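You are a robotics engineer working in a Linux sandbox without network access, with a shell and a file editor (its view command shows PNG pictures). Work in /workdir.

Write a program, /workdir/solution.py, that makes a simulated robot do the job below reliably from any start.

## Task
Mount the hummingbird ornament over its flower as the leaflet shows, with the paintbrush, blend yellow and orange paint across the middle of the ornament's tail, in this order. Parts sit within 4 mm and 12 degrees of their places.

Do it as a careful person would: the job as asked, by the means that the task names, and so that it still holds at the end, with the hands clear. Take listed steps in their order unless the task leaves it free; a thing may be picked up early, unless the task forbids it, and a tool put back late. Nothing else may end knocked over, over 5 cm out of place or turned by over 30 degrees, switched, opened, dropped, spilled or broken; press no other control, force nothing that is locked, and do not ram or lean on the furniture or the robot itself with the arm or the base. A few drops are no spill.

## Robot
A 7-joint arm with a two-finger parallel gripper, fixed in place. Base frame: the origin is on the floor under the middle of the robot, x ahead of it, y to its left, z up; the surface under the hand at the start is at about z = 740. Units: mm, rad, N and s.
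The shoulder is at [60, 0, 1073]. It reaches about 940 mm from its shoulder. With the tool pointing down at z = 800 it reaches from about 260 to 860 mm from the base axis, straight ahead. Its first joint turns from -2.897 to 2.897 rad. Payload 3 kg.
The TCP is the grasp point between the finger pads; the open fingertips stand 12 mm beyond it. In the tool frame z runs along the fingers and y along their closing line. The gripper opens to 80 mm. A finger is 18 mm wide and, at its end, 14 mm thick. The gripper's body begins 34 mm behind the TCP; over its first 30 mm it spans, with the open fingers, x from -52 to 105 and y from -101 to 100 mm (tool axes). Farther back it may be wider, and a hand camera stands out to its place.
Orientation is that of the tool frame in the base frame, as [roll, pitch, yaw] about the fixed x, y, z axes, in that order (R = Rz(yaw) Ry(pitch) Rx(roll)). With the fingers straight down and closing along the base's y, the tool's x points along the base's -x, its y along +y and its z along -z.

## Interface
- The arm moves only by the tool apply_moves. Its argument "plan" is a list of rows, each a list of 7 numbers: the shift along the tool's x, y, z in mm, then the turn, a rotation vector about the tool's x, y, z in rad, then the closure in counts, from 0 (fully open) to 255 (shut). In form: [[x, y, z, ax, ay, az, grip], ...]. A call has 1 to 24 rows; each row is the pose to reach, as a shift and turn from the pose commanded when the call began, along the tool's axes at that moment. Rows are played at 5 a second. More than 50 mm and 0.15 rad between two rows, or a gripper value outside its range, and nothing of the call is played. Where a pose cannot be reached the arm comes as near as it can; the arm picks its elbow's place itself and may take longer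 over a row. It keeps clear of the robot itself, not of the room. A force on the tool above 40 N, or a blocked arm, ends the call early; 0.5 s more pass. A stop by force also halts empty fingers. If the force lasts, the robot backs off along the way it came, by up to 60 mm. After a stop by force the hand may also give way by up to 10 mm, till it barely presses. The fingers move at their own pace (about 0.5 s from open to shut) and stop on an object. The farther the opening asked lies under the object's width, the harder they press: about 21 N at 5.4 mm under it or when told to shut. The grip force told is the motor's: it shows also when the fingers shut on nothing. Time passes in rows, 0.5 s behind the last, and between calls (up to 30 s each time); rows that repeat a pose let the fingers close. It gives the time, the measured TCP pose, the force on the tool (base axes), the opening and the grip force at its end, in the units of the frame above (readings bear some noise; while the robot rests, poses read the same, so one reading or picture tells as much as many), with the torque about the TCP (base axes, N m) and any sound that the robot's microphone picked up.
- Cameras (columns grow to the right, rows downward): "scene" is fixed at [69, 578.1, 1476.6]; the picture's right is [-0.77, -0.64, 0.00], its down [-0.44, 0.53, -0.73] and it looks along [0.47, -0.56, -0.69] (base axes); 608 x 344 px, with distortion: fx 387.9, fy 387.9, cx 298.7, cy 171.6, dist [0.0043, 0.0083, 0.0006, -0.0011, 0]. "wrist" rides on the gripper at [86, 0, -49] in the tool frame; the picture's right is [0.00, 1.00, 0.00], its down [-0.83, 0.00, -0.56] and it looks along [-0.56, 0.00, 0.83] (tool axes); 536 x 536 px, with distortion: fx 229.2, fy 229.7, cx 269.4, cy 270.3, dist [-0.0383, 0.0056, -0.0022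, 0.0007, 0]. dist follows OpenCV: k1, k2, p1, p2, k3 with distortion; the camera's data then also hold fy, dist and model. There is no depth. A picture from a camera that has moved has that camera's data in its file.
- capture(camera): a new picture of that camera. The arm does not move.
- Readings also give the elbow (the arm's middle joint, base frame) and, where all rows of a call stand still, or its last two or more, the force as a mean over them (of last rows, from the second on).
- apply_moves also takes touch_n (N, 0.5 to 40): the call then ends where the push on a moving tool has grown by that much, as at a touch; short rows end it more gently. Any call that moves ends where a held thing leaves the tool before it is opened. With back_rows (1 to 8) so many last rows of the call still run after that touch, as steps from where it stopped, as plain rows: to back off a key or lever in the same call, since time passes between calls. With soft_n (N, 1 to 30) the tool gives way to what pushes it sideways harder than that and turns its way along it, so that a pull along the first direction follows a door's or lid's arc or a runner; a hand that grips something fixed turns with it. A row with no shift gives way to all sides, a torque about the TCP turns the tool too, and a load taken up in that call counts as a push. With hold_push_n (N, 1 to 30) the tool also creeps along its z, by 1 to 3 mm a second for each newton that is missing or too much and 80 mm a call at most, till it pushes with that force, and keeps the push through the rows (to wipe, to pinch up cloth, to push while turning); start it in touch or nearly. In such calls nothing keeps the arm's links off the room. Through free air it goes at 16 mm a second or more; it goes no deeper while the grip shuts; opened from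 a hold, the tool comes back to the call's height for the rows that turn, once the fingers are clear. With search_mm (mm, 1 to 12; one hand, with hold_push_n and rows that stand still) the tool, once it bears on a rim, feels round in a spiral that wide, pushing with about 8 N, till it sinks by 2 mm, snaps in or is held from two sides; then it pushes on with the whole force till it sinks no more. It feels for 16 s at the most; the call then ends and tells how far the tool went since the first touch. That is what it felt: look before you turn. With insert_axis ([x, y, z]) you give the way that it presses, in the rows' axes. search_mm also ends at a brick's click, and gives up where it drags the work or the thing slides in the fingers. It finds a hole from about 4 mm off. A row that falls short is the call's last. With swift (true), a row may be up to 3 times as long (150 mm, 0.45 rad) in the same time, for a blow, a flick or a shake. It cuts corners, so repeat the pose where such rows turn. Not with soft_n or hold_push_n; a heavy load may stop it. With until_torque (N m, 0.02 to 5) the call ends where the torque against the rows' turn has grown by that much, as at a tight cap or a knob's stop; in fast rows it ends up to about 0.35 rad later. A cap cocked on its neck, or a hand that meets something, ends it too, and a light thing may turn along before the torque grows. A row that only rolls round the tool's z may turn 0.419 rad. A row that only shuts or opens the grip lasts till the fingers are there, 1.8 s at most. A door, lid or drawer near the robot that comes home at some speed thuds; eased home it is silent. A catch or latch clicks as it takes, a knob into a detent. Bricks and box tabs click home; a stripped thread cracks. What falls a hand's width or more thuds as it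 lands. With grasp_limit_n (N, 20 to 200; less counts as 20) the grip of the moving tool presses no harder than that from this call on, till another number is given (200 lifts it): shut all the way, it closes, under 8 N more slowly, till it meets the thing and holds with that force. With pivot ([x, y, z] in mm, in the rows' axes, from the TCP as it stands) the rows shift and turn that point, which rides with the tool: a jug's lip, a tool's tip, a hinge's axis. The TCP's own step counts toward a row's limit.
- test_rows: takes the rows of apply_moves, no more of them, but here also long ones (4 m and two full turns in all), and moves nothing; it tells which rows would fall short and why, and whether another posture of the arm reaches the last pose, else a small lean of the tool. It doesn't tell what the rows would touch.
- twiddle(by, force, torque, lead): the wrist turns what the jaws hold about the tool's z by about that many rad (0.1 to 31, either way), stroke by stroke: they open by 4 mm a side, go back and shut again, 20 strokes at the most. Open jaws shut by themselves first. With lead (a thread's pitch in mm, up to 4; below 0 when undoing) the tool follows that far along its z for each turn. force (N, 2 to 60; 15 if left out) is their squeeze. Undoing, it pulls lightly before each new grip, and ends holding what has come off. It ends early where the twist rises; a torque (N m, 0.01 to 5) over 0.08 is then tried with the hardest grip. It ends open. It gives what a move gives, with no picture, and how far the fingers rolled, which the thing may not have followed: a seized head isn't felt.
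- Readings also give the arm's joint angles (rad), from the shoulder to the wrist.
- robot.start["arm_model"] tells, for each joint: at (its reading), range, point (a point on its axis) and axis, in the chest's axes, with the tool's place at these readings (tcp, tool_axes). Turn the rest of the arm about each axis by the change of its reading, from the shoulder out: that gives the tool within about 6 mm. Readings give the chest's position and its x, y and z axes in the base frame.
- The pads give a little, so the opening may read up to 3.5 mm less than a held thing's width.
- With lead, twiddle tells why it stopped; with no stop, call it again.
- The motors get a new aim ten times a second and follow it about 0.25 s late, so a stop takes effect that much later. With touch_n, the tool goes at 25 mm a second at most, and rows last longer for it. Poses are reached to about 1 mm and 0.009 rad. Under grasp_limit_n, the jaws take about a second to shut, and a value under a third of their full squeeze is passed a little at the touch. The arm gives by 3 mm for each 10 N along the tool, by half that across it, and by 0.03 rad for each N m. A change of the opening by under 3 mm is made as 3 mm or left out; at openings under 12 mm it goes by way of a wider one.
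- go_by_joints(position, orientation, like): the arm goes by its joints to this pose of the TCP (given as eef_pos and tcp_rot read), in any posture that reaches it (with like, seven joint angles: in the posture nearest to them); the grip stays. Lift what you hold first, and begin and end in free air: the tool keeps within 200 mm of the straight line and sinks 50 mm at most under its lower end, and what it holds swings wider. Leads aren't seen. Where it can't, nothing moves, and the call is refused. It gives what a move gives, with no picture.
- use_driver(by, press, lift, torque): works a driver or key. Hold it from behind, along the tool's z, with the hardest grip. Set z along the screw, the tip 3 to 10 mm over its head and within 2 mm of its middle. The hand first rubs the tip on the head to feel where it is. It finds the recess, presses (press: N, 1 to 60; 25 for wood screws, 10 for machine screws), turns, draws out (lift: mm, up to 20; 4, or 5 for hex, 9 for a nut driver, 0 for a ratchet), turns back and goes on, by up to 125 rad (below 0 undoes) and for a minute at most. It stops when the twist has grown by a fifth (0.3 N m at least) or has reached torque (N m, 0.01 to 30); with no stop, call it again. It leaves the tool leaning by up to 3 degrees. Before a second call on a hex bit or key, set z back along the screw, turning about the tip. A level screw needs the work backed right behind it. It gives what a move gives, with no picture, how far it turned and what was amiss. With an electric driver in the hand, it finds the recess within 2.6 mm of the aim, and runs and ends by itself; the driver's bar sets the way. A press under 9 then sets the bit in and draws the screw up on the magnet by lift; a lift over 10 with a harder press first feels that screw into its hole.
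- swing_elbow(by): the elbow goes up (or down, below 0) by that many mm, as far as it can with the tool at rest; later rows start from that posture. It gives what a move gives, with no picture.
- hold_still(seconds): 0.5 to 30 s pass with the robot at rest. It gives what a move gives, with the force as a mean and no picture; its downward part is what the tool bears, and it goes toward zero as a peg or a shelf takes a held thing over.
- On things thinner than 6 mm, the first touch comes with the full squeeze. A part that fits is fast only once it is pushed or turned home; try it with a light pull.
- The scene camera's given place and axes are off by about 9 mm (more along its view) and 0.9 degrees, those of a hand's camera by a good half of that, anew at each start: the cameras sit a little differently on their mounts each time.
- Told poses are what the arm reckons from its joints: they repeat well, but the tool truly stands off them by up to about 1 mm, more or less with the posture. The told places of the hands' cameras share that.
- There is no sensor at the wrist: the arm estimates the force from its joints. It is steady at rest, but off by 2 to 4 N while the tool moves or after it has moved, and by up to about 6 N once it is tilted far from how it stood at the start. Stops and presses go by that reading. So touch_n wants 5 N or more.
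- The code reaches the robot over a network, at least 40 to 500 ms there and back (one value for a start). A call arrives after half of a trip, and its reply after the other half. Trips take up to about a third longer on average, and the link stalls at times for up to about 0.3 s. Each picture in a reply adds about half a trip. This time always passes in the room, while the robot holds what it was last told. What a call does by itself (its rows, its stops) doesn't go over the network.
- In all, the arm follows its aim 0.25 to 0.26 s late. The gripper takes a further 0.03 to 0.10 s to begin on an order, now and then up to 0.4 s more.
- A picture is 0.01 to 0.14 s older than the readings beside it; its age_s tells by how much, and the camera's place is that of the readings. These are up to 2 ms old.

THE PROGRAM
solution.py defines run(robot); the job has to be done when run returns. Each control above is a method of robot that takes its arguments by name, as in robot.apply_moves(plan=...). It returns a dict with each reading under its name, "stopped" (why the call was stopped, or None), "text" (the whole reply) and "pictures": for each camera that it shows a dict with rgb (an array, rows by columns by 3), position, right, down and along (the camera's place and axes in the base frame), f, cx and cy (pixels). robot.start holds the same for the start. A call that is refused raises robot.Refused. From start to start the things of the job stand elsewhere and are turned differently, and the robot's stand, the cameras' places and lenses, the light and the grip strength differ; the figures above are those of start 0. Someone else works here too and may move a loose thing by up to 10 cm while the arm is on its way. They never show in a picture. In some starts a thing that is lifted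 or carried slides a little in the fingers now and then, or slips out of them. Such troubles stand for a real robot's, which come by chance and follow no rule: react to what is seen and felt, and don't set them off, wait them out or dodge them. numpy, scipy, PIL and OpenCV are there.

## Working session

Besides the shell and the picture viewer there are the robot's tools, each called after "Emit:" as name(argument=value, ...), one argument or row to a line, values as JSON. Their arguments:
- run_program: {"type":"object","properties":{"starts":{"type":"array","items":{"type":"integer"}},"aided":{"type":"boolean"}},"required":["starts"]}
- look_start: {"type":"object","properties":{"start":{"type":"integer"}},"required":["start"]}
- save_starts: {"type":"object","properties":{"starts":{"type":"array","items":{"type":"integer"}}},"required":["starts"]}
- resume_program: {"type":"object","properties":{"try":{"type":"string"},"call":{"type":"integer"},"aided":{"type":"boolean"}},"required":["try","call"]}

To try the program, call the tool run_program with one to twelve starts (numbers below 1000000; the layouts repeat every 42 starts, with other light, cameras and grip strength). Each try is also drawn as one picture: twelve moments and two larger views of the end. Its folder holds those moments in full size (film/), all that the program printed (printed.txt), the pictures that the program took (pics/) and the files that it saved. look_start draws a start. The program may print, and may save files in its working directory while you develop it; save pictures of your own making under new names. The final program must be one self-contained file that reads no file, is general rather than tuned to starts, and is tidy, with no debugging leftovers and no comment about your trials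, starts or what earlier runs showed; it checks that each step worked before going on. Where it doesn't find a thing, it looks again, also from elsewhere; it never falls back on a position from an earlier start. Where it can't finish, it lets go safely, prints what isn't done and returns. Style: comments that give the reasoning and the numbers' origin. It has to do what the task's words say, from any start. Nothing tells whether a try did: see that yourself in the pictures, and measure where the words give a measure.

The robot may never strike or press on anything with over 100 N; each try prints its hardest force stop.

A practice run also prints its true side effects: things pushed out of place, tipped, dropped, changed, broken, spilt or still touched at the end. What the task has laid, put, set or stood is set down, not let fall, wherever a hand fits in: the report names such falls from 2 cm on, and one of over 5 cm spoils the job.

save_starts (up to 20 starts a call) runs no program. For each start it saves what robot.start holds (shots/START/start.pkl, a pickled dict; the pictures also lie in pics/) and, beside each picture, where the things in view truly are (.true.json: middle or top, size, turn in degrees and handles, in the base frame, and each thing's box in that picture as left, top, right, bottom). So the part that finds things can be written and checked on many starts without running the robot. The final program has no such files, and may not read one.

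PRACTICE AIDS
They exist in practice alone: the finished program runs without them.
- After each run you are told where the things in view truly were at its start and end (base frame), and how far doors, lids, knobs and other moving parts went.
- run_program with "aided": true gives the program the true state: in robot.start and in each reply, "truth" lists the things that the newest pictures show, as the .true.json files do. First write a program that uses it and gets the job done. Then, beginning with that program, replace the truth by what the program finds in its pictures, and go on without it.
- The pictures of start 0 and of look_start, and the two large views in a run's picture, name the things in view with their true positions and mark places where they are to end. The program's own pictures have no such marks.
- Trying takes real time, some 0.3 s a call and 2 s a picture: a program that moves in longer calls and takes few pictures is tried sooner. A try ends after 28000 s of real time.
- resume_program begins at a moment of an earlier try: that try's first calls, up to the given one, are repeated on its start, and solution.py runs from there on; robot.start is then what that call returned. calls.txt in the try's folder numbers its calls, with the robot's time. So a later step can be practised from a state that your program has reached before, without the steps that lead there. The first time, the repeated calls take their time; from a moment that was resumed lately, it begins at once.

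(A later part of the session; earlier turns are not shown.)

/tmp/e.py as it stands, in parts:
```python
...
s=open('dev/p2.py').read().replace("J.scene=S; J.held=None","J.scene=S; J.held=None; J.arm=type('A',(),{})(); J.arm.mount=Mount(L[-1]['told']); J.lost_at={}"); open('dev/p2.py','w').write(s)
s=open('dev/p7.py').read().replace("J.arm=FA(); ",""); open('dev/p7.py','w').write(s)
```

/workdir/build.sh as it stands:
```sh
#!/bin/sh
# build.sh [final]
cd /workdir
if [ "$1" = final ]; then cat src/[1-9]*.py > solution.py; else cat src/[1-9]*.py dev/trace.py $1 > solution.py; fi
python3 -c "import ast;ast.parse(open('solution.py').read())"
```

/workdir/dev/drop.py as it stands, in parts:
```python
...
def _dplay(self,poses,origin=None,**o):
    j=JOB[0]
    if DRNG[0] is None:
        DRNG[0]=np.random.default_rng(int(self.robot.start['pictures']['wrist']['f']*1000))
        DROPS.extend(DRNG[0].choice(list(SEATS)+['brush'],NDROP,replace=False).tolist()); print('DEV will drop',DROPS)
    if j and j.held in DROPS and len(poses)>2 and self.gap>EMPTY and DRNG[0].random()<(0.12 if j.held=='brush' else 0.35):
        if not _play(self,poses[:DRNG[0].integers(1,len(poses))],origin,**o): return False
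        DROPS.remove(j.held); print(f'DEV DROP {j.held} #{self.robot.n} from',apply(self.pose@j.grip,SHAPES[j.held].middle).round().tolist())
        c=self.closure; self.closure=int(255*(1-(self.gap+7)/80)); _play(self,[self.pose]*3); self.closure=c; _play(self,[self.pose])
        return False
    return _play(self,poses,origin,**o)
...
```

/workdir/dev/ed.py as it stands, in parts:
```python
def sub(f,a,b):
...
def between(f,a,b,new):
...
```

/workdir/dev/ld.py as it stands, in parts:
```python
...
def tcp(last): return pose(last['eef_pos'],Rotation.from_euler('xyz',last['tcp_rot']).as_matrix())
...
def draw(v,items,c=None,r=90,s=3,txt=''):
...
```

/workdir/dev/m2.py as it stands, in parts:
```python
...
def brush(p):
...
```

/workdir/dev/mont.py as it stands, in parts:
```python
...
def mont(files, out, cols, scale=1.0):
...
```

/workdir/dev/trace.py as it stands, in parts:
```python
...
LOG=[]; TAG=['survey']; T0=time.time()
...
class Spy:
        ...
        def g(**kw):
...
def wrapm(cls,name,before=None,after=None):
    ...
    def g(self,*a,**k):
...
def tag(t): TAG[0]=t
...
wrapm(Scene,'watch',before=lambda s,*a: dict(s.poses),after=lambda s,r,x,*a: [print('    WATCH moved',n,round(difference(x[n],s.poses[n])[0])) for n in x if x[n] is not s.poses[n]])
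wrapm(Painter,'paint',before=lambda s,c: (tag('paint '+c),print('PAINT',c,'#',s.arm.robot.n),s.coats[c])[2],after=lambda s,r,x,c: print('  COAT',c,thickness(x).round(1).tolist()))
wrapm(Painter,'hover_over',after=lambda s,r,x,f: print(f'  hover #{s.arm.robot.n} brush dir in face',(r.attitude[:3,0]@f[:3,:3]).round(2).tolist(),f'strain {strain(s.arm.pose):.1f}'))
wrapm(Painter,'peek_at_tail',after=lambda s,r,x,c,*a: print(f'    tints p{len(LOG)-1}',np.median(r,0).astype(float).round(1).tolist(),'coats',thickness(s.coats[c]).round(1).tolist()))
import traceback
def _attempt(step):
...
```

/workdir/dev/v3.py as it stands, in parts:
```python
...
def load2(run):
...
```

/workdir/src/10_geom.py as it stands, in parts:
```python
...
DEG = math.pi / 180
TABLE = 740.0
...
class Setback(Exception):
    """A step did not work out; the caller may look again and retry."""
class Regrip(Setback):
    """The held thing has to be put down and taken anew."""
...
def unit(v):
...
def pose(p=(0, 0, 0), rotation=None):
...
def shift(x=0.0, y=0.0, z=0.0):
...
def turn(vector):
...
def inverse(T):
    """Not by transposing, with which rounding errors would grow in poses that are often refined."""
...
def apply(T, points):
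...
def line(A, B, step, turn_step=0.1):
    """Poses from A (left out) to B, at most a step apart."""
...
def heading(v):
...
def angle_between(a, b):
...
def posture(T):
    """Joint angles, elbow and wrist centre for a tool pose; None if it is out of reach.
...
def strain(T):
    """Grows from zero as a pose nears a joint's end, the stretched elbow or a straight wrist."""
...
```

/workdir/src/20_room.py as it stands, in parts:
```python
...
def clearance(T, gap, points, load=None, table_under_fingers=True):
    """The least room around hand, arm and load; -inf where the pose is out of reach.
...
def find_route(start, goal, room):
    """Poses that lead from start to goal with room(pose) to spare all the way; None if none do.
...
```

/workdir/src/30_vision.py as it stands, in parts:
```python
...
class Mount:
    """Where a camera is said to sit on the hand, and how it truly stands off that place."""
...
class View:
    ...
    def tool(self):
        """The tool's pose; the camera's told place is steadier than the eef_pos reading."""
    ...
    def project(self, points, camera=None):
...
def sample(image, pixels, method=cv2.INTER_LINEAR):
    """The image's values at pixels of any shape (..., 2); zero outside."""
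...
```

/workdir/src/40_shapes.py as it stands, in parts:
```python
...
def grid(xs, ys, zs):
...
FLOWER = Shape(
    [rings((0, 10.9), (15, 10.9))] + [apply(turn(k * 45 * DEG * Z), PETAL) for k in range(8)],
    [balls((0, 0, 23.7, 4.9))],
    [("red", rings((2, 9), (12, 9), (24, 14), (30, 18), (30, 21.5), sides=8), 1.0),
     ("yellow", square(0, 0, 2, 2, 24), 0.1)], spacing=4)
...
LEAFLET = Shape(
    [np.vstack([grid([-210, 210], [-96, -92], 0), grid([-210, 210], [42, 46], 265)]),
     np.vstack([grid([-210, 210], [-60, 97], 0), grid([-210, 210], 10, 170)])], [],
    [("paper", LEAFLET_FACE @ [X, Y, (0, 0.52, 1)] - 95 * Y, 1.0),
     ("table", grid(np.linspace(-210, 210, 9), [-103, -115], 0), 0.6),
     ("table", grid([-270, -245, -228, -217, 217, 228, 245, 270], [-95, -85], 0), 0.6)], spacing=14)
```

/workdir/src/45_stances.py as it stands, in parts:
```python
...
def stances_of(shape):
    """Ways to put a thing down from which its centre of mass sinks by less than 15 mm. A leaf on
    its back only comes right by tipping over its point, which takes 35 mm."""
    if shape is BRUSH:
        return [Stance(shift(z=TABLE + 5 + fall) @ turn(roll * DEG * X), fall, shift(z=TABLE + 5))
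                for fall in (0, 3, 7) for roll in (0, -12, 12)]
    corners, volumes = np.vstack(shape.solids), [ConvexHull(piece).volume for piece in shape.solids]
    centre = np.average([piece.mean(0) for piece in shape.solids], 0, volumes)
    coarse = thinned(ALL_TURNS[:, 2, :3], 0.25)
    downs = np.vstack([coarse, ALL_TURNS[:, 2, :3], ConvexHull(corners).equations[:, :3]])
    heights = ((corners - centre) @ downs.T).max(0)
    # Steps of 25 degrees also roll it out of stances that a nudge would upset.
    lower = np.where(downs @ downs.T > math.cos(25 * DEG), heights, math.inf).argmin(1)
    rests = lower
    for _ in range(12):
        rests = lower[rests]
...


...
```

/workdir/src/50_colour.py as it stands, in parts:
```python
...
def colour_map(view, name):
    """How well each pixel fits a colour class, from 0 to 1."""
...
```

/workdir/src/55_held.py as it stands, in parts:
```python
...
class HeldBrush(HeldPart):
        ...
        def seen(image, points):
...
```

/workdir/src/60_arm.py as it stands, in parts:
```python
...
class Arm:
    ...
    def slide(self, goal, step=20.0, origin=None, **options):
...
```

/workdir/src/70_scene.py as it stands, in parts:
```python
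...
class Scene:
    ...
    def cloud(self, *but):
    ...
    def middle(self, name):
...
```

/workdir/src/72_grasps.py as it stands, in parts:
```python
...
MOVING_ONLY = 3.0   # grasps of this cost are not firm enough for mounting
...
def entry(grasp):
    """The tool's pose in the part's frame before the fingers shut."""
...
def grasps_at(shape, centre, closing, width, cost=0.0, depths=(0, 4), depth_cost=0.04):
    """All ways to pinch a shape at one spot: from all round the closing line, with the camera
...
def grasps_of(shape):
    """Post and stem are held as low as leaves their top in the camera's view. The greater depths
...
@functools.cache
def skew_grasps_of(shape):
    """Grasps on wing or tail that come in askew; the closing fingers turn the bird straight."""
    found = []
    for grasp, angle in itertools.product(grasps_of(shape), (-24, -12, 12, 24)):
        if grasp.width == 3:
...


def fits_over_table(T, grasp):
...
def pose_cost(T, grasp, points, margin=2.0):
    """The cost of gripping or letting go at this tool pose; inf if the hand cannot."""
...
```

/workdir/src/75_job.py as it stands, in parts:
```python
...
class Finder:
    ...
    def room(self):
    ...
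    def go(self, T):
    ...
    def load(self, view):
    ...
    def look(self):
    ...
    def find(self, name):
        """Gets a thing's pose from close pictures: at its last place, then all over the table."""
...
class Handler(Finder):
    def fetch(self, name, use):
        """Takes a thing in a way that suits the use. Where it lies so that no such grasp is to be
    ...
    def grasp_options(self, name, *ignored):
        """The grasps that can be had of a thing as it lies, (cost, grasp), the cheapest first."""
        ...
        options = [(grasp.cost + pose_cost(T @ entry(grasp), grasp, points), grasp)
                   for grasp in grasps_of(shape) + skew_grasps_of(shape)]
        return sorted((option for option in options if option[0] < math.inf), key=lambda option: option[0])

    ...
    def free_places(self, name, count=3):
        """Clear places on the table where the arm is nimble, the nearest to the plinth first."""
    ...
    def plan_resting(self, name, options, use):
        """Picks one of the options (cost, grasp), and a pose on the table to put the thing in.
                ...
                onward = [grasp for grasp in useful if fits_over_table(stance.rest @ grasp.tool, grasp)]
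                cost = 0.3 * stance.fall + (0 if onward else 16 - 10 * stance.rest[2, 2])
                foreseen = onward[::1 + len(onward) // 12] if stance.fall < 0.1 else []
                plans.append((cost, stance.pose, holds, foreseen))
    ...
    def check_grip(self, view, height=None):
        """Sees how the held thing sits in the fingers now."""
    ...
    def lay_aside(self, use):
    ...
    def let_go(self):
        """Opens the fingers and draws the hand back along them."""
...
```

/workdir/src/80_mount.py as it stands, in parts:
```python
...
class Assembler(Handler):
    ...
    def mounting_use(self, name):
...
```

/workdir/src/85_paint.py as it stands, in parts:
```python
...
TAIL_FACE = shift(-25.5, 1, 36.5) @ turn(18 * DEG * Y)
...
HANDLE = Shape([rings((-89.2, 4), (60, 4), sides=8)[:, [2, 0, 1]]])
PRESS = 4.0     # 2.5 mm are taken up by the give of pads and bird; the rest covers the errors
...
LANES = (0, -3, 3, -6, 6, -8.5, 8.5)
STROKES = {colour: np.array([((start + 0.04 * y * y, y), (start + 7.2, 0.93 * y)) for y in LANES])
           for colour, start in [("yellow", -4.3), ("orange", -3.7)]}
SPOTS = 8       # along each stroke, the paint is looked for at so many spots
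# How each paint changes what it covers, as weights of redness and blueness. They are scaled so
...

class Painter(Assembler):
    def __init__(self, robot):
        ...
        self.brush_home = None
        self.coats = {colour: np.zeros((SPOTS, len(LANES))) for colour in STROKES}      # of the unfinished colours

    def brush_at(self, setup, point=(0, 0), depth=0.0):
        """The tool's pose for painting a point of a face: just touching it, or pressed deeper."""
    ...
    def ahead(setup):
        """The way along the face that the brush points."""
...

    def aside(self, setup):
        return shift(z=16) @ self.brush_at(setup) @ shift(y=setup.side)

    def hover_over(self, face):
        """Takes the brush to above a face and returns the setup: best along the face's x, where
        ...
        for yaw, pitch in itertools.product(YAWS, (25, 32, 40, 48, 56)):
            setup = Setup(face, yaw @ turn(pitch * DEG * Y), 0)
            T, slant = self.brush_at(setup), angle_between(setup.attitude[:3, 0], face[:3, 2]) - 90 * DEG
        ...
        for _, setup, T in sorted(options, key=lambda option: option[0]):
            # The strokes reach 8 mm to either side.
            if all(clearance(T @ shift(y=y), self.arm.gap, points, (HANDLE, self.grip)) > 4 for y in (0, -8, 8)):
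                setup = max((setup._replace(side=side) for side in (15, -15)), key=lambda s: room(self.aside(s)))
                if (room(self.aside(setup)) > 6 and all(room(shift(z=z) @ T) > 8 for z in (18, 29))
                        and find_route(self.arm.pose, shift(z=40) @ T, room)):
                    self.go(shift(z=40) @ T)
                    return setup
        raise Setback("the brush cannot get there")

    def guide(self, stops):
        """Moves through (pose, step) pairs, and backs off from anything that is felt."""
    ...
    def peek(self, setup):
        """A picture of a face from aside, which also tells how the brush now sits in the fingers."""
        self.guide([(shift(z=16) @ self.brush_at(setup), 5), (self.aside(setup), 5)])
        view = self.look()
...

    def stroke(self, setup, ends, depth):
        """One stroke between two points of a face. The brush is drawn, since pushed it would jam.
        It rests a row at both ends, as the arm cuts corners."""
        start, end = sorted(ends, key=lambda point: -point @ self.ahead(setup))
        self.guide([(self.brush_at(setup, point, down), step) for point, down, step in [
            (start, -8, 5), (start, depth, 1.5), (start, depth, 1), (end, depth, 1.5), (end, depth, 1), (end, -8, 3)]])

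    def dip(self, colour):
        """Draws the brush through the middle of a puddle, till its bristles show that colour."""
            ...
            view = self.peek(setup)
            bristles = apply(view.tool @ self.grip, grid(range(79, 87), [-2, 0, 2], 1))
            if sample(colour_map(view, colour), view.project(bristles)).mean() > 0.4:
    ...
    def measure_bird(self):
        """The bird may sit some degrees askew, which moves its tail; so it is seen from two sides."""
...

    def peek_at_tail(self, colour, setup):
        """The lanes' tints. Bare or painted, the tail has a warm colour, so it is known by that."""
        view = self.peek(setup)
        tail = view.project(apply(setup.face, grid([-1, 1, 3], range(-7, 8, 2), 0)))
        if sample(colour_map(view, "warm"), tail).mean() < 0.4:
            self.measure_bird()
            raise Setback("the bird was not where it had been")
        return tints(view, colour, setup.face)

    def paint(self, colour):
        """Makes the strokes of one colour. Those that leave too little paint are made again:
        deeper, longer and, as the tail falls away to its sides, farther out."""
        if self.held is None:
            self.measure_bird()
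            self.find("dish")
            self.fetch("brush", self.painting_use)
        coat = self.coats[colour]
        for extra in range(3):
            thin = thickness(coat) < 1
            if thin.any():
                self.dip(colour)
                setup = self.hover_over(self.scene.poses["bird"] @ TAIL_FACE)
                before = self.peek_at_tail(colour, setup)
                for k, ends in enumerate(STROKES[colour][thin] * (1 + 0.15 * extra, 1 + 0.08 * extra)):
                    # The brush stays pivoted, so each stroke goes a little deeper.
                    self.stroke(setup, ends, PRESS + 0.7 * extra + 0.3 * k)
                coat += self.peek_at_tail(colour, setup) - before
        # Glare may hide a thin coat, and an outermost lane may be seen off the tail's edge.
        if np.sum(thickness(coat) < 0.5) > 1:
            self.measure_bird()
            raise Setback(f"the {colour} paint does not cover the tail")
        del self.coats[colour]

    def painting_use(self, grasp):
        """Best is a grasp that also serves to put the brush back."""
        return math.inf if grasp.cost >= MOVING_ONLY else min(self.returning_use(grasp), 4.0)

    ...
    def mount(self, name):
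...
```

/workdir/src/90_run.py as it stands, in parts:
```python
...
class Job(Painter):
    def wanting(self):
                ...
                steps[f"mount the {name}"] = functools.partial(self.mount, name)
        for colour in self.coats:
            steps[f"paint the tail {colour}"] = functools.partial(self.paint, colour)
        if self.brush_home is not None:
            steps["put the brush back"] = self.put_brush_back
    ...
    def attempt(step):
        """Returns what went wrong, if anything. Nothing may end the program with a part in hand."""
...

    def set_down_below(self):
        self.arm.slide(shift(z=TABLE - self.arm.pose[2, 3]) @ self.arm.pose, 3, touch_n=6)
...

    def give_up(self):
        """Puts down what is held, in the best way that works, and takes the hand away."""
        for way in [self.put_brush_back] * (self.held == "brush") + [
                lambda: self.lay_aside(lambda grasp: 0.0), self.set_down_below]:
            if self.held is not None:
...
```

```bash
cd /workdir && cat dev/ed.py && cat > /tmp/e1.py <<'EOF'
exec(open('/workdir/dev/ed.py').read())
f='src/85_paint.py'
between(f,'SPOTS = 8 ','class Painter','''# The hue, (green - blue) / (red - blue), is the same in glare and shade. The bare tail has about
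# 0.47. A coat of yellow raises it, and one of orange on the yellow lowers it, by so much.
HUE_STEPS = {"yellow": 0.2, "orange": -0.15}

# attitude: the brush's. aside: the hand's step from touching the face to seeing it past the brush.
Setup = collections.namedtuple("Setup", "face attitude aside")


def hues(view, colour, face):
    """The hues at eight spots along each of a colour's strokes, [spot, lane], a little in from
    the tail's edge. Bare or painted, the tail is warm in colour; spots that are not give nan."""
    starts, ends = np.swapaxes(STROKES[colour] * (0.9, 0.88), 0, 1)
    pixels = view.project(apply(face, np.linspace(starts, ends, 8) @ [X, Y]))
    red, green, blue = np.moveaxis(sample(view.image, pixels), -1, 0)
    return np.where(sample(colour_map(view, "warm"), pixels) > 0.5, (green - blue) / np.maximum(red - blue, 10), np.nan)


''')
sub(f,'''        self.coats = {colour: np.zeros((SPOTS, len(LANES))) for colour in STROKES}      # of the unfinished colours
''','''        self.painted = []
        self.hues_before = {}
''')
between(f,'    def aside(self, setup):','    def hover_over','''    def step_aside(self, setup, room):
        """The step to a free place for seeing a face, or None. It goes up and to one side, and as
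        far forward as keeps the face off the picture's edge, which is 50 degrees from its middle."""
        T, forward, options = self.brush_at(setup), unit(setup.attitude[:3, 0] * (1, 1, 0)), []
        for far, high, side in itertools.product((0, 8, 16), (18, 26), (15, -15)):
            step = far * forward + high * Z + side * T[:3, 1]
            off = angle_between(apply(inverse(pose(step) @ T @ self.arm.mount.told), setup.face[:3, 3]), Z)
            least = min(map(room, line(shift(z=18) @ T, pose(step) @ T, 8)))
            if least > 6:
                options.append((max(off / DEG, 38) + (far + high) / 8 - min(least, 15) / 4, step))
        return min(options, key=lambda option: option[0], default=(0, None))[1]

''')
sub(f,'setup = Setup(face, yaw @ turn(pitch * DEG * Y), 0)','setup = Setup(face, yaw @ turn(pitch * DEG * Y), None)')
between(f,'            # The strokes reach 8 mm','    def guide(','''            # The strokes reach 8 mm to either side.
            if (all(clearance(T @ shift(y=y), self.arm.gap, points, (HANDLE, self.grip)) > 4 for y in (0, -8, 8))
                    and all(room(shift(z=z) @ T) > 8 for z in (18, 29))):
                aside = self.step_aside(setup, room)
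                if aside is not None and find_route(self.arm.pose, shift(z=40) @ T, room):
                    self.go(shift(z=40) @ T)
                    return setup._replace(aside=aside)
        raise Regrip("the brush cannot get there as it is held")

''')
between(f,'        self.guide([(shift(z=16)','    def stroke(','''        T = self.brush_at(setup)
        self.guide([(shift(z=18) @ T, 5), (pose(setup.aside) @ T, 5)])
        view = self.look()
        self.check_grip(view)
        return view

''')
sub(f,'''        start, end = sorted(ends, key=lambda point: -point @ self.ahead(setup))
        self.guide([(self.brush_at(setup, point, down), step) for point, down, step in [
            (start, -8, 5), (start, depth, 1.5), (start, depth, 1), (end, depth, 1.5), (end, depth, 1), (end, -8, 3)]])
''','''        start, end = sorted(ends, key=lambda point: -point @ self.ahead(setup))
        return [(self.brush_at(setup, point, down), step) for point, down, step in [
            (start, -8, 5), (start, depth, 1.5), (start, depth, 1), (end, depth, 1.5), (end, depth, 1), (end, -8, 3)]]
''') if 0 else None
sub(f,'grid(range(79, 87), [-2, 0, 2], 1))','grid(range(79, 87), [-0.7, 0, 0.7], 1))')
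between(f,'    def peek_at_tail(','    def painting_use(','''    def peek_at_tail(self, colour, setup):
        """The share of a full coat of this colour that each spot has; nan where it is not seen."""
        now = hues(self.peek(setup), colour, setup.face)
        if np.isnan(now).mean() > 0.6:
            self.measure_bird()
            raise Setback("the bird was not where it had been")
        return (now - self.hues_before.setdefault(colour, now)) / HUE_STEPS[colour]

    def lay_coat(self, colour, repeat):
        """Strokes the lanes that are not seen to be covered, and returns how many stay thin. With
        each repeat they go deeper, longer and, as the tail falls away to its sides, farther out."""
        self.dip(colour)
        setup = self.hover_over(self.scene.poses["bird"] @ TAIL_FACE)
        wanting = np.sum(self.peek_at_tail(colour, setup) >= 0.5, axis=0) < 6
        for k, ends in enumerate(STROKES[colour][wanting] * (1 + 0.15 * repeat, 1 + 0.08 * repeat)):
            # The brush stays pivoted, so each stroke goes a little deeper.
            self.stroke(setup, ends, PRESS + 0.7 * repeat + 0.3 * k)
        return np.sum(np.sum(self.peek_at_tail(colour, setup) < 0.5, axis=0) > 2)

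    def paint(self, colour):
        if self.held is None:
            self.measure_bird()
            self.find("dish")
            self.fetch("brush", self.painting_use)
        try:
            # A lane that stays thin after a repeat is one seen over the tail's edge.
            covered = any(self.lay_coat(colour, repeat) <= repeat for repeat in range(3))
        except Regrip:
            self.lay_aside(self.painting_use)
            raise
        if not covered:
            self.measure_bird()
            raise Setback(f"the {colour} paint does not cover the tail")
        self.painted.append(colour)

''')
f='src/90_run.py'
sub(f,'''        for colour in self.coats:
            steps[f"paint the tail {colour}"] = functools.partial(self.paint, colour)
''','''        for colour in STROKES:
            if colour not in self.painted:
                steps[f"paint the tail {colour}"] = functools.partial(self.paint, colour)
''')
between(f,'    def set_down_below(','    def give_up','''    def set_down_anyhow(self):
        """Over a free place, if the arm gets there, and down till something is felt."""
        self.attempt(lambda: self.go(pose(self.free_places(self.held)[0] + 200 * Z, self.arm.pose[:3, :3])))
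        self.arm.slide(shift(z=TABLE - self.arm.pose[2, 3]) @ self.arm.pose, 3, touch_n=6)
        self.let_go()

''')
sub(f,'self.set_down_below]','self.set_down_anyhow]')
sub('src/45_stances.py','for fall in (0, 3, 7) for','for fall in (0, 3, 7, 12) for')
f='dev/trace.py'
between(f,"wrapm(Painter,'paint'","wrapm(Painter,'hover_over'","""wrapm(Painter,'paint',before=lambda s,c: (tag('paint '+c),print('PAINT',c,'#',s.arm.robot.n)))
wrapm(Painter,'lay_coat',before=lambda s,c,k: tag('paint '+c),after=lambda s,r,x,c,k: print('  COAT',c,k,'thin',r))
""")
between(f,"wrapm(Painter,'peek_at_tail'","import traceback","""wrapm(Painter,'peek_at_tail',after=lambda s,r,x,c,*a: print(f'    tints p{len(LOG)-1}',np.median(np.nan_to_num(r,nan=-9),0).astype(float).round(1).tolist(),'nan',int(np.isnan(r).sum())))
""")
sub(f,"f'strain {strain(s.arm.pose):.1f}'))","f'strain {strain(s.arm.pose):.1f}','aside',r.aside.round().tolist()))")
sub('dev/drop.py',"int(self.robot.start['pictures']['wrist']['f']*1000)","int(np.asarray(self.robot.start['pictures']['wrist']['rgb']).sum())")
EOF
python3 /tmp/e1.py && ./build.sh && grep -v "^    #\|^    sight\|^    grip\|^    try" runs/023_start17/printed.txt | cut -c1-200 | tail -40
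```

```text
def sub(f,a,b):
    f='/workdir/'+f; s=open(f).read(); assert s.count(a)==1,(f,a,s.count(a)); open(f,'w').write(s.replace(a,b))
def between(f,a,b,new):
    f='/workdir/'+f; s=open(f).read(); i=s.index(a); j=s.index(b,i) if b else len(s); open(f,'w').write(s[:i]+new+s[j:])
  overview p 0
DEV will drop ['brush', 'stem', 'bird']
bearings 13 cam [-1.09, -1.57, 4.03] [-0.3, -0.7, 0.2] missing []
found post p14 [625.0, 156.0, 789.0] tilt 0 truth d[-1.2, 0.4, 0.0] yaw-94.0 tilt0 z[744.0, 834.0]
  take post #31 at [0.0, 0.0, 68.0] z [0.0, -0.17, -0.98] y [-1.0, 0.0, 0.0]
  insert post #38 [(0.1, 0)]
    home at -1.1 F1.1
found stem p22 [621.0, 106.0, 778.0] tilt 0 truth d[-0.8, 0.4, 0.0] yaw-94.0 tilt0 z[744.0, 812.0]
  take stem #53 at [0.0, 0.0, 46.0] z [0.0, -0.5, -0.87] y [-1.0, 0.0, 0.0]
  insert stem #60 [(np.float64(0.3), 0)]
    home at 0.1 F0.9
found lower leaf p30 [463.0, 106.0, 746.0] tilt 0 truth d[-1.6, -0.5, 0.5] yaw23.0 tilt0 z[740.0, 753.0]
  take lower leaf #75 at [0.0, -5.5, 18.5] z [0.0, 0.5, -0.87] y [1.0, 0.0, 0.0]
  insert lower leaf #82 [(0.3, 3)]
    home at 3.2 F1.7
found upper leaf p38 [601.0, 17.0, 746.0] tilt 0 truth d[-1.1, 1.8, 0.5] yaw-53.0 tilt0 z[740.0, 753.0]
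  take upper leaf #98 at [4.7, 0.0, 16.2] z [-0.5, 0.0, -0.87] y [0.0, 1.0, 0.0]
  insert upper leaf #105 [(np.float64(0.2), 0)]
    home at -0.4 F2.9
found flower p46 [843.0, 327.0, 755.0] tilt 0 truth d[-0.7, 0.3, 0.4] yaw-5.0 tilt0 z[740.0, 770.0]
Could not mount the flower: the hand cannot get at the flower.
found flower p48 [843.0, 327.0, 755.0] tilt 0 truth d[-1.0, 0.4, 0.4] yaw-5.0 tilt0 z[740.0, 770.0]
Could not mount the flower: the hand cannot get at the flower.
found flower p50 [843.0, 327.0, 755.0] tilt 0 truth d[-1.0, 0.3, 0.4] yaw-5.0 tilt0 z[740.0, 770.0]
Could not mount the flower: the hand cannot get at the flower.
found flower p52 [843.0, 327.0, 755.0] tilt 0 truth d[-0.8, 0.3, 0.4] yaw-5.0 tilt0 z[740.0, 770.0]
Could not mount the flower: the hand cannot get at the flower.
found flower p54 [843.0, 327.0, 755.0] tilt 0 truth d[-0.9, 0.2, 0.4] yaw-5.0 tilt0 z[740.0, 770.0]
Could not mount the flower: the hand cannot get at the flower.
Not done: mount the flower; mount the bird; paint the tail yellow; paint the tail orange; check the ornament
pictures 56 real 508 robot 358.7
```

```bash
cd /workdir && cat > dev/f1.py <<'EOF'
__name__='x'
exec(open('/workdir/dev/ld.py').read())
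L=pickle.load(open('runs/023_start17/log.pkl','rb')); l=L[-3]
sc=Scene([69,578,1476]); sc.poses=dict(l['poses']); sc.fixtures=l['fixtures']
for n,T in sc.poses.items(): print(n,T[:3,3].round(),round(heading(T[:3,0])/DEG))
w=sc.fixtures[sc.fixtures[:,2]==TABLE]; print('wall',w[0],w[-1]); print('table',l['table'].round().tolist())
T=sc.poses['flower']
for label,pts in [('all',sc.cloud('flower')),('no leaflet',sc.cloud('flower','leaflet')),('no wall',sc.cloud('flower')[len(sc.fixtures):]),('nothing',np.zeros((1,3)))]:
    o=[(g.cost+pose_cost(T@entry(g),g,pts),k) for k,g in enumerate(grasps_of(FLOWER))]
    o=sorted(x for x in o if x[0]<math.inf); print(label,len(o),[(round(c,1),(T@grasps_of(FLOWER)[k].tool)[:3,2].round(2).tolist()) for c,k in o[:4]])
EOF
python3 dev/f1.py; ls runs/023_start17 runs/023_start17/film | head -40
```

```text
leaflet [840.  39. 740.] -91
plinth [427. -46. 740.] 148
block [627. 181. 740.] -94
dish [ 593. -219.  740.] -6
rest [ 620. -331.  740.] 179
brush [ 762. -316.  745.] -128
flower [843. 327. 740.] 130
bird [618. 290. 740.] -99
post [453. -69. 744.] 148
stem [405. -23. 744.] 148
lower leaf [405. -23. 760.] 148
upper leaf [405. -23. 773.] 58
wall [1040. -600.  740.] [1040.  590.  740.]
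table [[250.0, 580.0], [250.0, -420.0], [400.0, -580.0], [410.0, -590.0], [430.0, -600.0], [1030.0, -600.0], [1030.0, 580.0]]
all 0 []
no leaflet 36 [(0.2, [0.33, 0.1, -0.94]), (0.2, [0.33, 0.1, -0.94]), (0.2, [0.23, 0.44, -0.87]), (0.2, [0.33, 0.1, -0.94])]
no wall 0 []
nothing 36 [(0.2, [0.33, 0.1, -0.94]), (0.2, [0.33, 0.1, -0.94]), (0.2, [0.23, 0.44, -0.87]), (0.2, [0.33, 0.1, -0.94])]
runs/023_start17:
calls.txt
film
film.png
log.pkl
pics
printed.txt
solution.py

runs/023_start17/film:
00_0s.png
01_17s.png
02_47s.png
03_75s.png
04_101s.png
05_125s.png
06_155s.png
07_190s.png
08_230s.png
09_261s.png
10_319s.png
11_359s.png
```

Emit:
look_start(
  start=17,
)

```text
time_s: 0.0
eef_pos: [420.2, 254.2, 984.2]
tcp_rot: [-3.141, 0.0, 3.141]
contact_force: [0.0, 0.0, 0.0]
ft_torque: [0.0, 0.0, 0.0]
finger_gap: 80.0
gripper_force: 0.1
joint angles: [0.613, -0.195, 0.002, 2.536, 0.0, 0.801, 0.613]
elbow: [75.9, 10.9, 1398.9]
chest position: [-0.0, -0.0, 1072.9]
chest axes: [[1.0, 0.0, 0.0], [0.0, 1.0, 0.0], [0.0, 0.0, 1.0]]
pictures: runs/024_start17/pics/000_scene.png, runs/024_start17/pics/000_wrist.png
```

View /workdir/runs/024_start17/pics/000_scene.png

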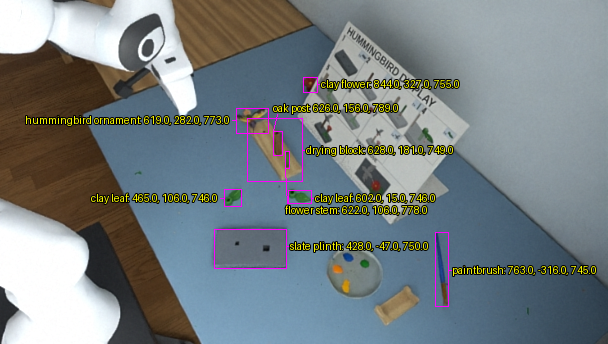

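```bash
cd /workdir && grep -n "LEAFLET" -B4 -A14 src/40_shapes.py | sed -n 1,50p; python3 - <<'EOF'
import json,glob
for f in glob.glob('/workdir/shots/17/pics/*scene.true.json'):
    for t in json.load(open(f)) if isinstance(json.load(open(f)),list) else json.load(open(f)).get('things',[]):
        if t['name'] in('leaflet','clay flower'): print(t)
EOF
ls shots/17/pics; python3 dev/v3.py 023_start17 45,46 268 1 2 268
```

```text
178-    [("blue", grid(np.linspace(-86, 39, 20), [-1.5, 1.5], 0), 1.0),
179-     ("warm", grid(np.linspace(46, 87, 8), [-1.5, 1.5], 0), 0.4)], spacing=4, outlined=1)
180-
181-# The leaflet is a card that leans back on a folded leg; its face looks along -y.
182:LEAFLET_FACE = grid([-203, -190, -170, -140, -50, 50, 140, 170, 190, 203], 0, [8, 30, 70, 130])
183:LEAFLET = Shape(
184-    [np.vstack([grid([-210, 210], [-96, -92], 0), grid([-210, 210], [42, 46], 265)]),
185-     np.vstack([grid([-210, 210], [-60, 97], 0), grid([-210, 210], 10, 170)])], [],
186:    [("paper", LEAFLET_FACE @ [X, Y, (0, 0.52, 1)] - 95 * Y, 1.0),
187-     ("table", grid(np.linspace(-210, 210, 9), [-103, -115], 0), 0.6),
188-     ("table", grid([-270, -245, -228, -217, 217, 228, 245, 270], [-95, -85], 0), 0.6)], spacing=14)
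{'name': 'clay flower', 'centre': [844.0, 327.0, 755.0], 'size': [43.0, 43.0, 30.0], 'yaw': -5.0, 'tilt': 0, 'foot_top_z': [740.0, 770.0], 'box': [303, 77, 317, 92]}
000_scene.json
000_scene.png
000_scene.true.json
000_wrist.json
000_wrist.png
000_wrist.true.json
```

View /workdir/dev/a.png

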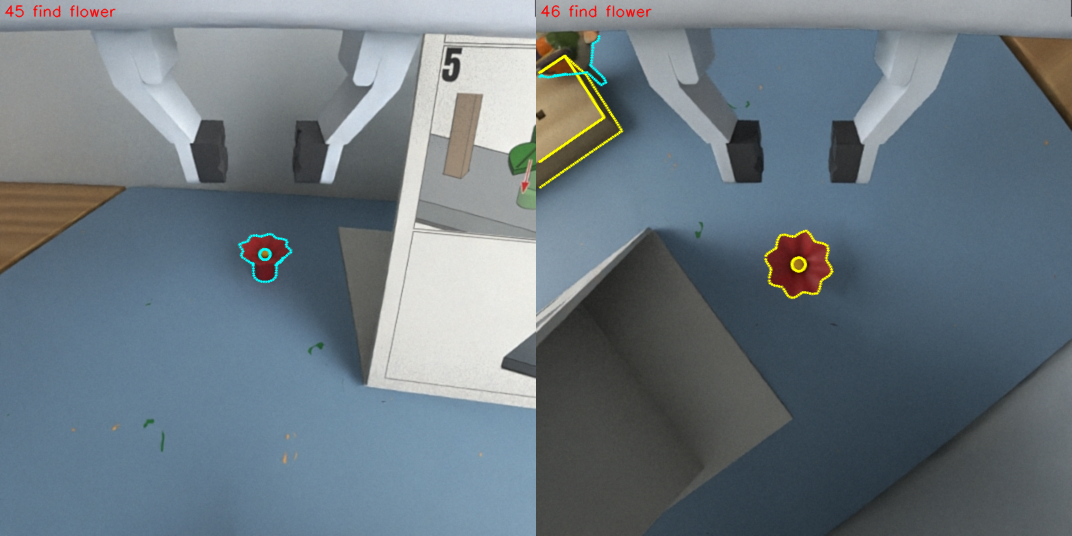

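```bash
cd /workdir && grep -n "^FLOWER" -B6 -A10 src/40_shapes.py; cat >> dev/f1.py <<'EOF'
pts=sc.cloud('flower'); res=[]
for a in np.arange(0,180,7.5):
    d=np.array([math.cos(a*DEG),math.sin(a*DEG),0])
    for kind,gs in [('rim',grasps_at(FLOWER,27*Z,d,42,0,(0,3,6,9))),('foot',grasps_at(FLOWER,6*Z,d,20,0.5,(6,9,12)))]:
        best=[]
        for g in gs:
            P=T@g.tool
            if fits_over_table(P,g) and posture(shift(z=60)@P) is not None:
                r=min(clearance(P@shift(z=-b),g.opening,pts,table_under_fingers=False) for b in (0,15,30,45))
                if r>-12: best.append((round(r,1),round(strain(P),1),P[:3,2].round(2).tolist(),P[:3,0].round(1).tolist()))
        if best: print(a,round(heading(T[:3,:3]@d)/DEG),kind,sorted(best)[::-1][:2])
EOF
python3 dev/f1.py | tail -n +19; cat > dev/f2.py <<'EOF'
__name__='x'
exec(open('/workdir/dev/v3.py').read())
V=load2('023_start17'); ims=[]
for k in (45,46):
    v=V[k]; ims.append(draw(v,[(LEAFLET,v.l['poses']['leaflet'])],c=(268,268),r=268,s=1))
mont(ims,'dev/a.png',2,1)
print([t for v in V for t in v.truth or [] if t['name']=='leaflet'][:1])
EOF
python3 dev/f2.py
```

```text
122-    [rings((0, 10), (11.6, 10), (LEAF_HEIGHT, 8.5)), BLADE], [square(0, 0, 4.4, 4.4, LEAF_HEIGHT)],
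123-    [("green", np.vstack([rings((2, 8.5), (11, 8), sides=8), 0.85 * BLADE[8:24] + (4, 0, 0)]), 1.0)],
124-    spacing=4, solids=[box(8, 8, 0, LEAF_HEIGHT), BLADE])
125-
126-PETAL = np.array([(23.3, 0, 30.8), (0, 0, 15), (0, 0, 18), (10, 0, 15)] + [
127-    (x, side * y, z) for side in (1, -1) for x, y, z in [(22.1, 2.7, 30.8), (17.5, 7.2, 30.8), (9.2, 3.8, 15)]])
128:FLOWER = Shape(
129-    [rings((0, 10.9), (15, 10.9))] + [apply(turn(k * 45 * DEG * Z), PETAL) for k in range(8)],
130-    [balls((0, 0, 23.7, 4.9))],
131-    [("red", rings((2, 9), (12, 9), (24, 14), (30, 18), (30, 21.5), sides=8), 1.0),
132-     ("yellow", square(0, 0, 2, 2, 24), 0.1)], spacing=4)
133-
134-# The bird flies along +x; its origin is the lower end of its peg.
135-RIGHT_WING = [(9.1, -6.7, 33.5, 1.2), (14.0, -14.6, 41.6, 1.3), (15.7, -19.5, 45.4, 1.3),
136-              (20.1, -43.9, 66.1, 0.6), (3.3, -37.4, 61.3, 1.0), (-3.6, -31.8, 56.1, 1.2),
137-              (-8.7, -15.7, 41.7, 1.0), (-5.0, -5.7, 33.2, 1.0)]
138-LEFT_WING = [(8.5, 8.2, 33.3, 1.8), (14.5, 17.1, 41.2, 1.2), (16.4, 22.1, 44.1, 1.0),
105.0 -125 rim [(np.float64(14.3), 0.6, [0.63, -0.44, -0.64], [0.5, -0.4, 0.8]), (np.float64(11.4), 0.7, [0.63, -0.44, -0.64], [0.5, -0.4, 0.8])]
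112.5 -118 rim [(np.float64(4.6), 0.1, [0.77, -0.4, -0.5], [0.4, -0.2, 0.9]), (np.float64(4.0), 0.1, [0.68, -0.36, -0.64], [0.6, -0.3, 0.8])]
120.0 -110 rim [(np.float64(-3.0), 0.1, [0.81, -0.3, -0.5], [0.5, -0.2, 0.9]), (np.float64(-5.6), 0.1, [0.72, -0.26, -0.64], [0.6, -0.2, 0.8])]
127.5 -103 rim [(np.float64(-11.7), 0.2, [0.84, -0.19, -0.5], [0.5, -0.1, 0.9])]
[{'name': 'leaflet', 'centre': [839.0, 39.0, 873.0], 'size': [420.0, 193.0, 265.0], 'yaw': -91.0, 'tilt': 0, 'foot_top_z': [740.0, 1005.0]}]
```

View /workdir/dev/a.png

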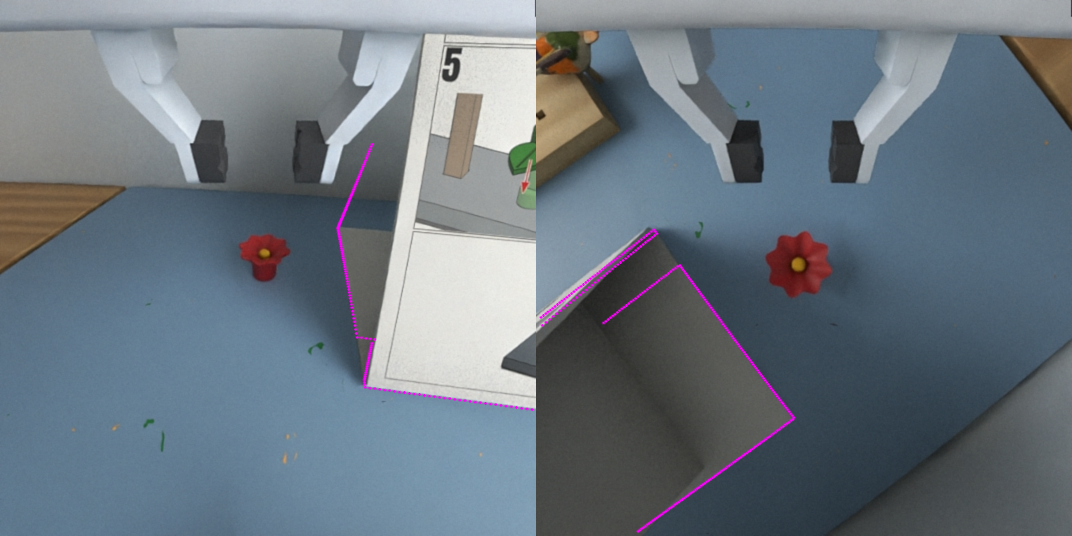

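```bash
cd /workdir && cat dev/p2.py; ls runs | tr '\n' ' '; grep -l leaflet shots/*/pics/*.true.json | sed 's/shots.//; s/.pics.*//' | sort -un | tr '\n' ' '
```

```text
# planning on the true layouts
__name__='x'
exec(open('/workdir/dev/v3.py').read()); exec(open('/workdir/dev/d1.py').read())
from tr import things
L=pickle.load(open('runs/011_start0/log.pkl','rb')); B=L[43]['poses']['bird']; B0=inverse(shift(388,13,740)@turn(173*DEG*Z))@B
def layout(i):
    th=things(i); S=Scene((69,578,1476)); leaves=[t for t in th if t['name']=='clay leaf']
    for n in SHAPES:
        ts=[t for t in th if t['name']==TN[n]]
        if n=='upper leaf': ts=ts[1:]
        if not ts: continue
        t=ts[0]; Y_=turn(t['yaw']*DEG*Z); c=np.array(t['centre'])
        if n=='bird' and t['tilt']>45 and c[2]<762: T=shift(c[0],c[1],740)@Y_@B0
        elif n=='bird':
            ax=rotvec(B0)*(1,1,0); T=shift(*c)@Y_@turn(unit(ax)*t['tilt']*DEG)@shift(*-BIRD.middle); T[2,3]+=max(0,740-apply(T,BIRD.corners)[:,2].min())
        elif n=='brush': T=shift(*c)@Y_
        else: T=shift(*c)@Y_@shift(*-SHAPES[n].middle); T[2,3]=744 if n in('post','stem') else 740
        S.poses[n]=T
    S.table=ConvexHull(np.array([(-900,-900),(1000,-900),(1000,900),(-900,900)]))
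    J=(Painter if 'Painter' in globals() else Assembler).__new__(Painter if 'Painter' in globals() else Assembler); J.scene=S; J.held=None; J.arm=type('A',(),{})(); J.arm.mount=Mount(L[-1]['told']); J.lost_at={}
    return J
class Done(Exception): pass
if sys.argv[0].endswith('p2.py'):
  for i in eval(sys.argv[1]):
    J=layout(i); S=J.scene; out=[]; t0=time.time()
    if 'plinth' not in S.poses: print(i,'no plinth'); continue
    J.find=lambda n: None
    for name in SEATS:
        if name in S.poses:
            use=J.mounting_use(name); log=[]
            def take(n,g): log.append((g,S.poses[n],S.cloud(n))); J.held=n; out.append(f'[{n} {g.tool[:3,3].round().tolist()} w{g.width} sk{g.skew/DEG:.0f} {pose_cost(S.poses[n]@entry(g),g,S.cloud(n)):.1f}]') if g.cost>=1 or n!=name else 0
            def put(T): S.poses[J.held]=T; log.append(None)
            J.take,J.put_down=take,put
            try:
                J.fetch(name,use); g,T,pts=log[-1]; w=J.ways_in(name,g,pts)[0]
                out.append(f"{name[:5]} {'RE%d '%(len(log)//2) if len(log)>1 else ''}{g.cost:.1f}+{pose_cost(T@g.tool,g,pts):.1f}+{w[0]:.1f}"+(f" e{w[2]}{'x' if abs(g.tool[0,1])>.9 else 'y'}" if 'leaf' in name else ''))
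            except Setback as e: out.append(f'{name} FAIL {e}')
        else: out.append(name+' -')
        S.poses[name]=J.seat_pose(name); S.mounted.append(name)
    print(i,' | '.join(out),f'{time.time()-t0:.0f}s',flush=True)
002_start1 005_start4 006_start0 007_start4 008_start17 008_start20 008_start21 009_start13 009_start24 009_start3 010_start13 011_start0 012_start0 013_start0 014_start0 014_start5 015_start17 015_start2 015_start24 015_start31 016_start0 017_start0 018_start0 019_start30 020_start0 021_start0 022_start3 022_start30 023_start10 023_start17 023_start30 023_start6 024_start17 4 7 10 14 16 19 25 26 35 
```

```bash
cd /workdir && cat > /tmp/e2.py <<'EOF'
exec(open('/workdir/dev/ed.py').read())
f='src/72_grasps.py'
sub(f,'''def skew_grasps_of(shape):
    """Grasps on wing or tail that come in askew; the closing fingers turn the bird straight."""
    found = []
''','''def makeshift_grasps_of(shape):
    """Grasps for tight places: on the flower's rim wherever its petals point, and on wing or tail
    coming in askew, so that the closing fingers turn the bird straight."""
    if shape is FLOWER:
        return [g for a in np.arange(0, 180, 7.5) * DEG
                for g in grasps_at(shape, 27 * Z, (math.cos(a), math.sin(a), 0), 44, MOVING_ONLY, (3, 9))]
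    found = []
''')
sub('src/75_job.py','skew_grasps_of','makeshift_grasps_of')
EOF
python3 /tmp/e2.py && cat > dev/f3.py <<'EOF'
__name__='x'
exec(open('/workdir/dev/ld.py').read())
L=pickle.load(open('runs/023_start17/log.pkl','rb')); l=L[-3]
J=Painter.__new__(Painter); sc=J.scene=Scene([69,578,1476]); sc.poses=dict(l['poses']); sc.fixtures=l['fixtures']; sc.table=ConvexHull(l['table']); J.held=None
J.arm=type('A',(),{})(); J.arm.mount=Mount(l['told']); sc.mounted=list(l['mounted'])
t=time.time(); o=J.grasp_options('flower'); print(time.time()-t,len(o),[(round(c,2),(sc.poses['flower']@g.tool)[:3,2].round(2).tolist()) for c,g in o[:4]])
t=time.time(); o=J.grasp_options('flower'); print(time.time()-t)
g,T=J.plan_resting('flower',o,J.mounting_use('flower')); print(T.round(2))
pts=sc.cloud(); P=sc.poses['flower']@g.tool@shift(z=-45); print(len(find_route(tcp(l['last']),P,lambda T: clearance(T,g.opening,pts))))
EOF
python3 dev/f3.py && ./build.sh
```

```text
5.02975058555603 6 [(np.float64(3.88), [0.68, -0.36, -0.64]), (np.float64(4.06), [0.77, -0.4, -0.5]), (4.18, [0.63, -0.44, -0.64]), (4.31, [0.63, -0.44, -0.64])]
0.5659170150756836
[[   0.35    0.     -0.94  439.41]
 [  -0.34    0.93   -0.13 -348.04]
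 [   0.87    0.36    0.33  750.21]
 [   0.      0.      0.      1.  ]]
33
```

```bash
cd /workdir && cat > /tmp/e3.py <<'EOF'
exec(open('/workdir/dev/ed.py').read())
sub('src/75_job.py','''                cost = 0.3 * stance.fall + (0 if onward else 16 - 10 * stance.rest[2, 2])
''','''                lean = 1 - stance.rest[2, 2]
                cost = 0.3 * stance.fall + (lean if onward else 6 + 10 * lean)
''')
EOF
python3 /tmp/e3.py && python3 dev/f3.py && ./build.sh
```

```text
4.9949116706848145 6 [(np.float64(3.88), [0.68, -0.36, -0.64]), (np.float64(4.06), [0.77, -0.4, -0.5]), (4.18, [0.63, -0.44, -0.64]), (4.31, [0.63, -0.44, -0.64])]
0.5933644771575928
[[   1.    0.    0.  425.]
 [   0.    1.    0. -350.]
 [   0.    0.    1.  740.]
 [   0.    0.    0.    1.]]
33
```

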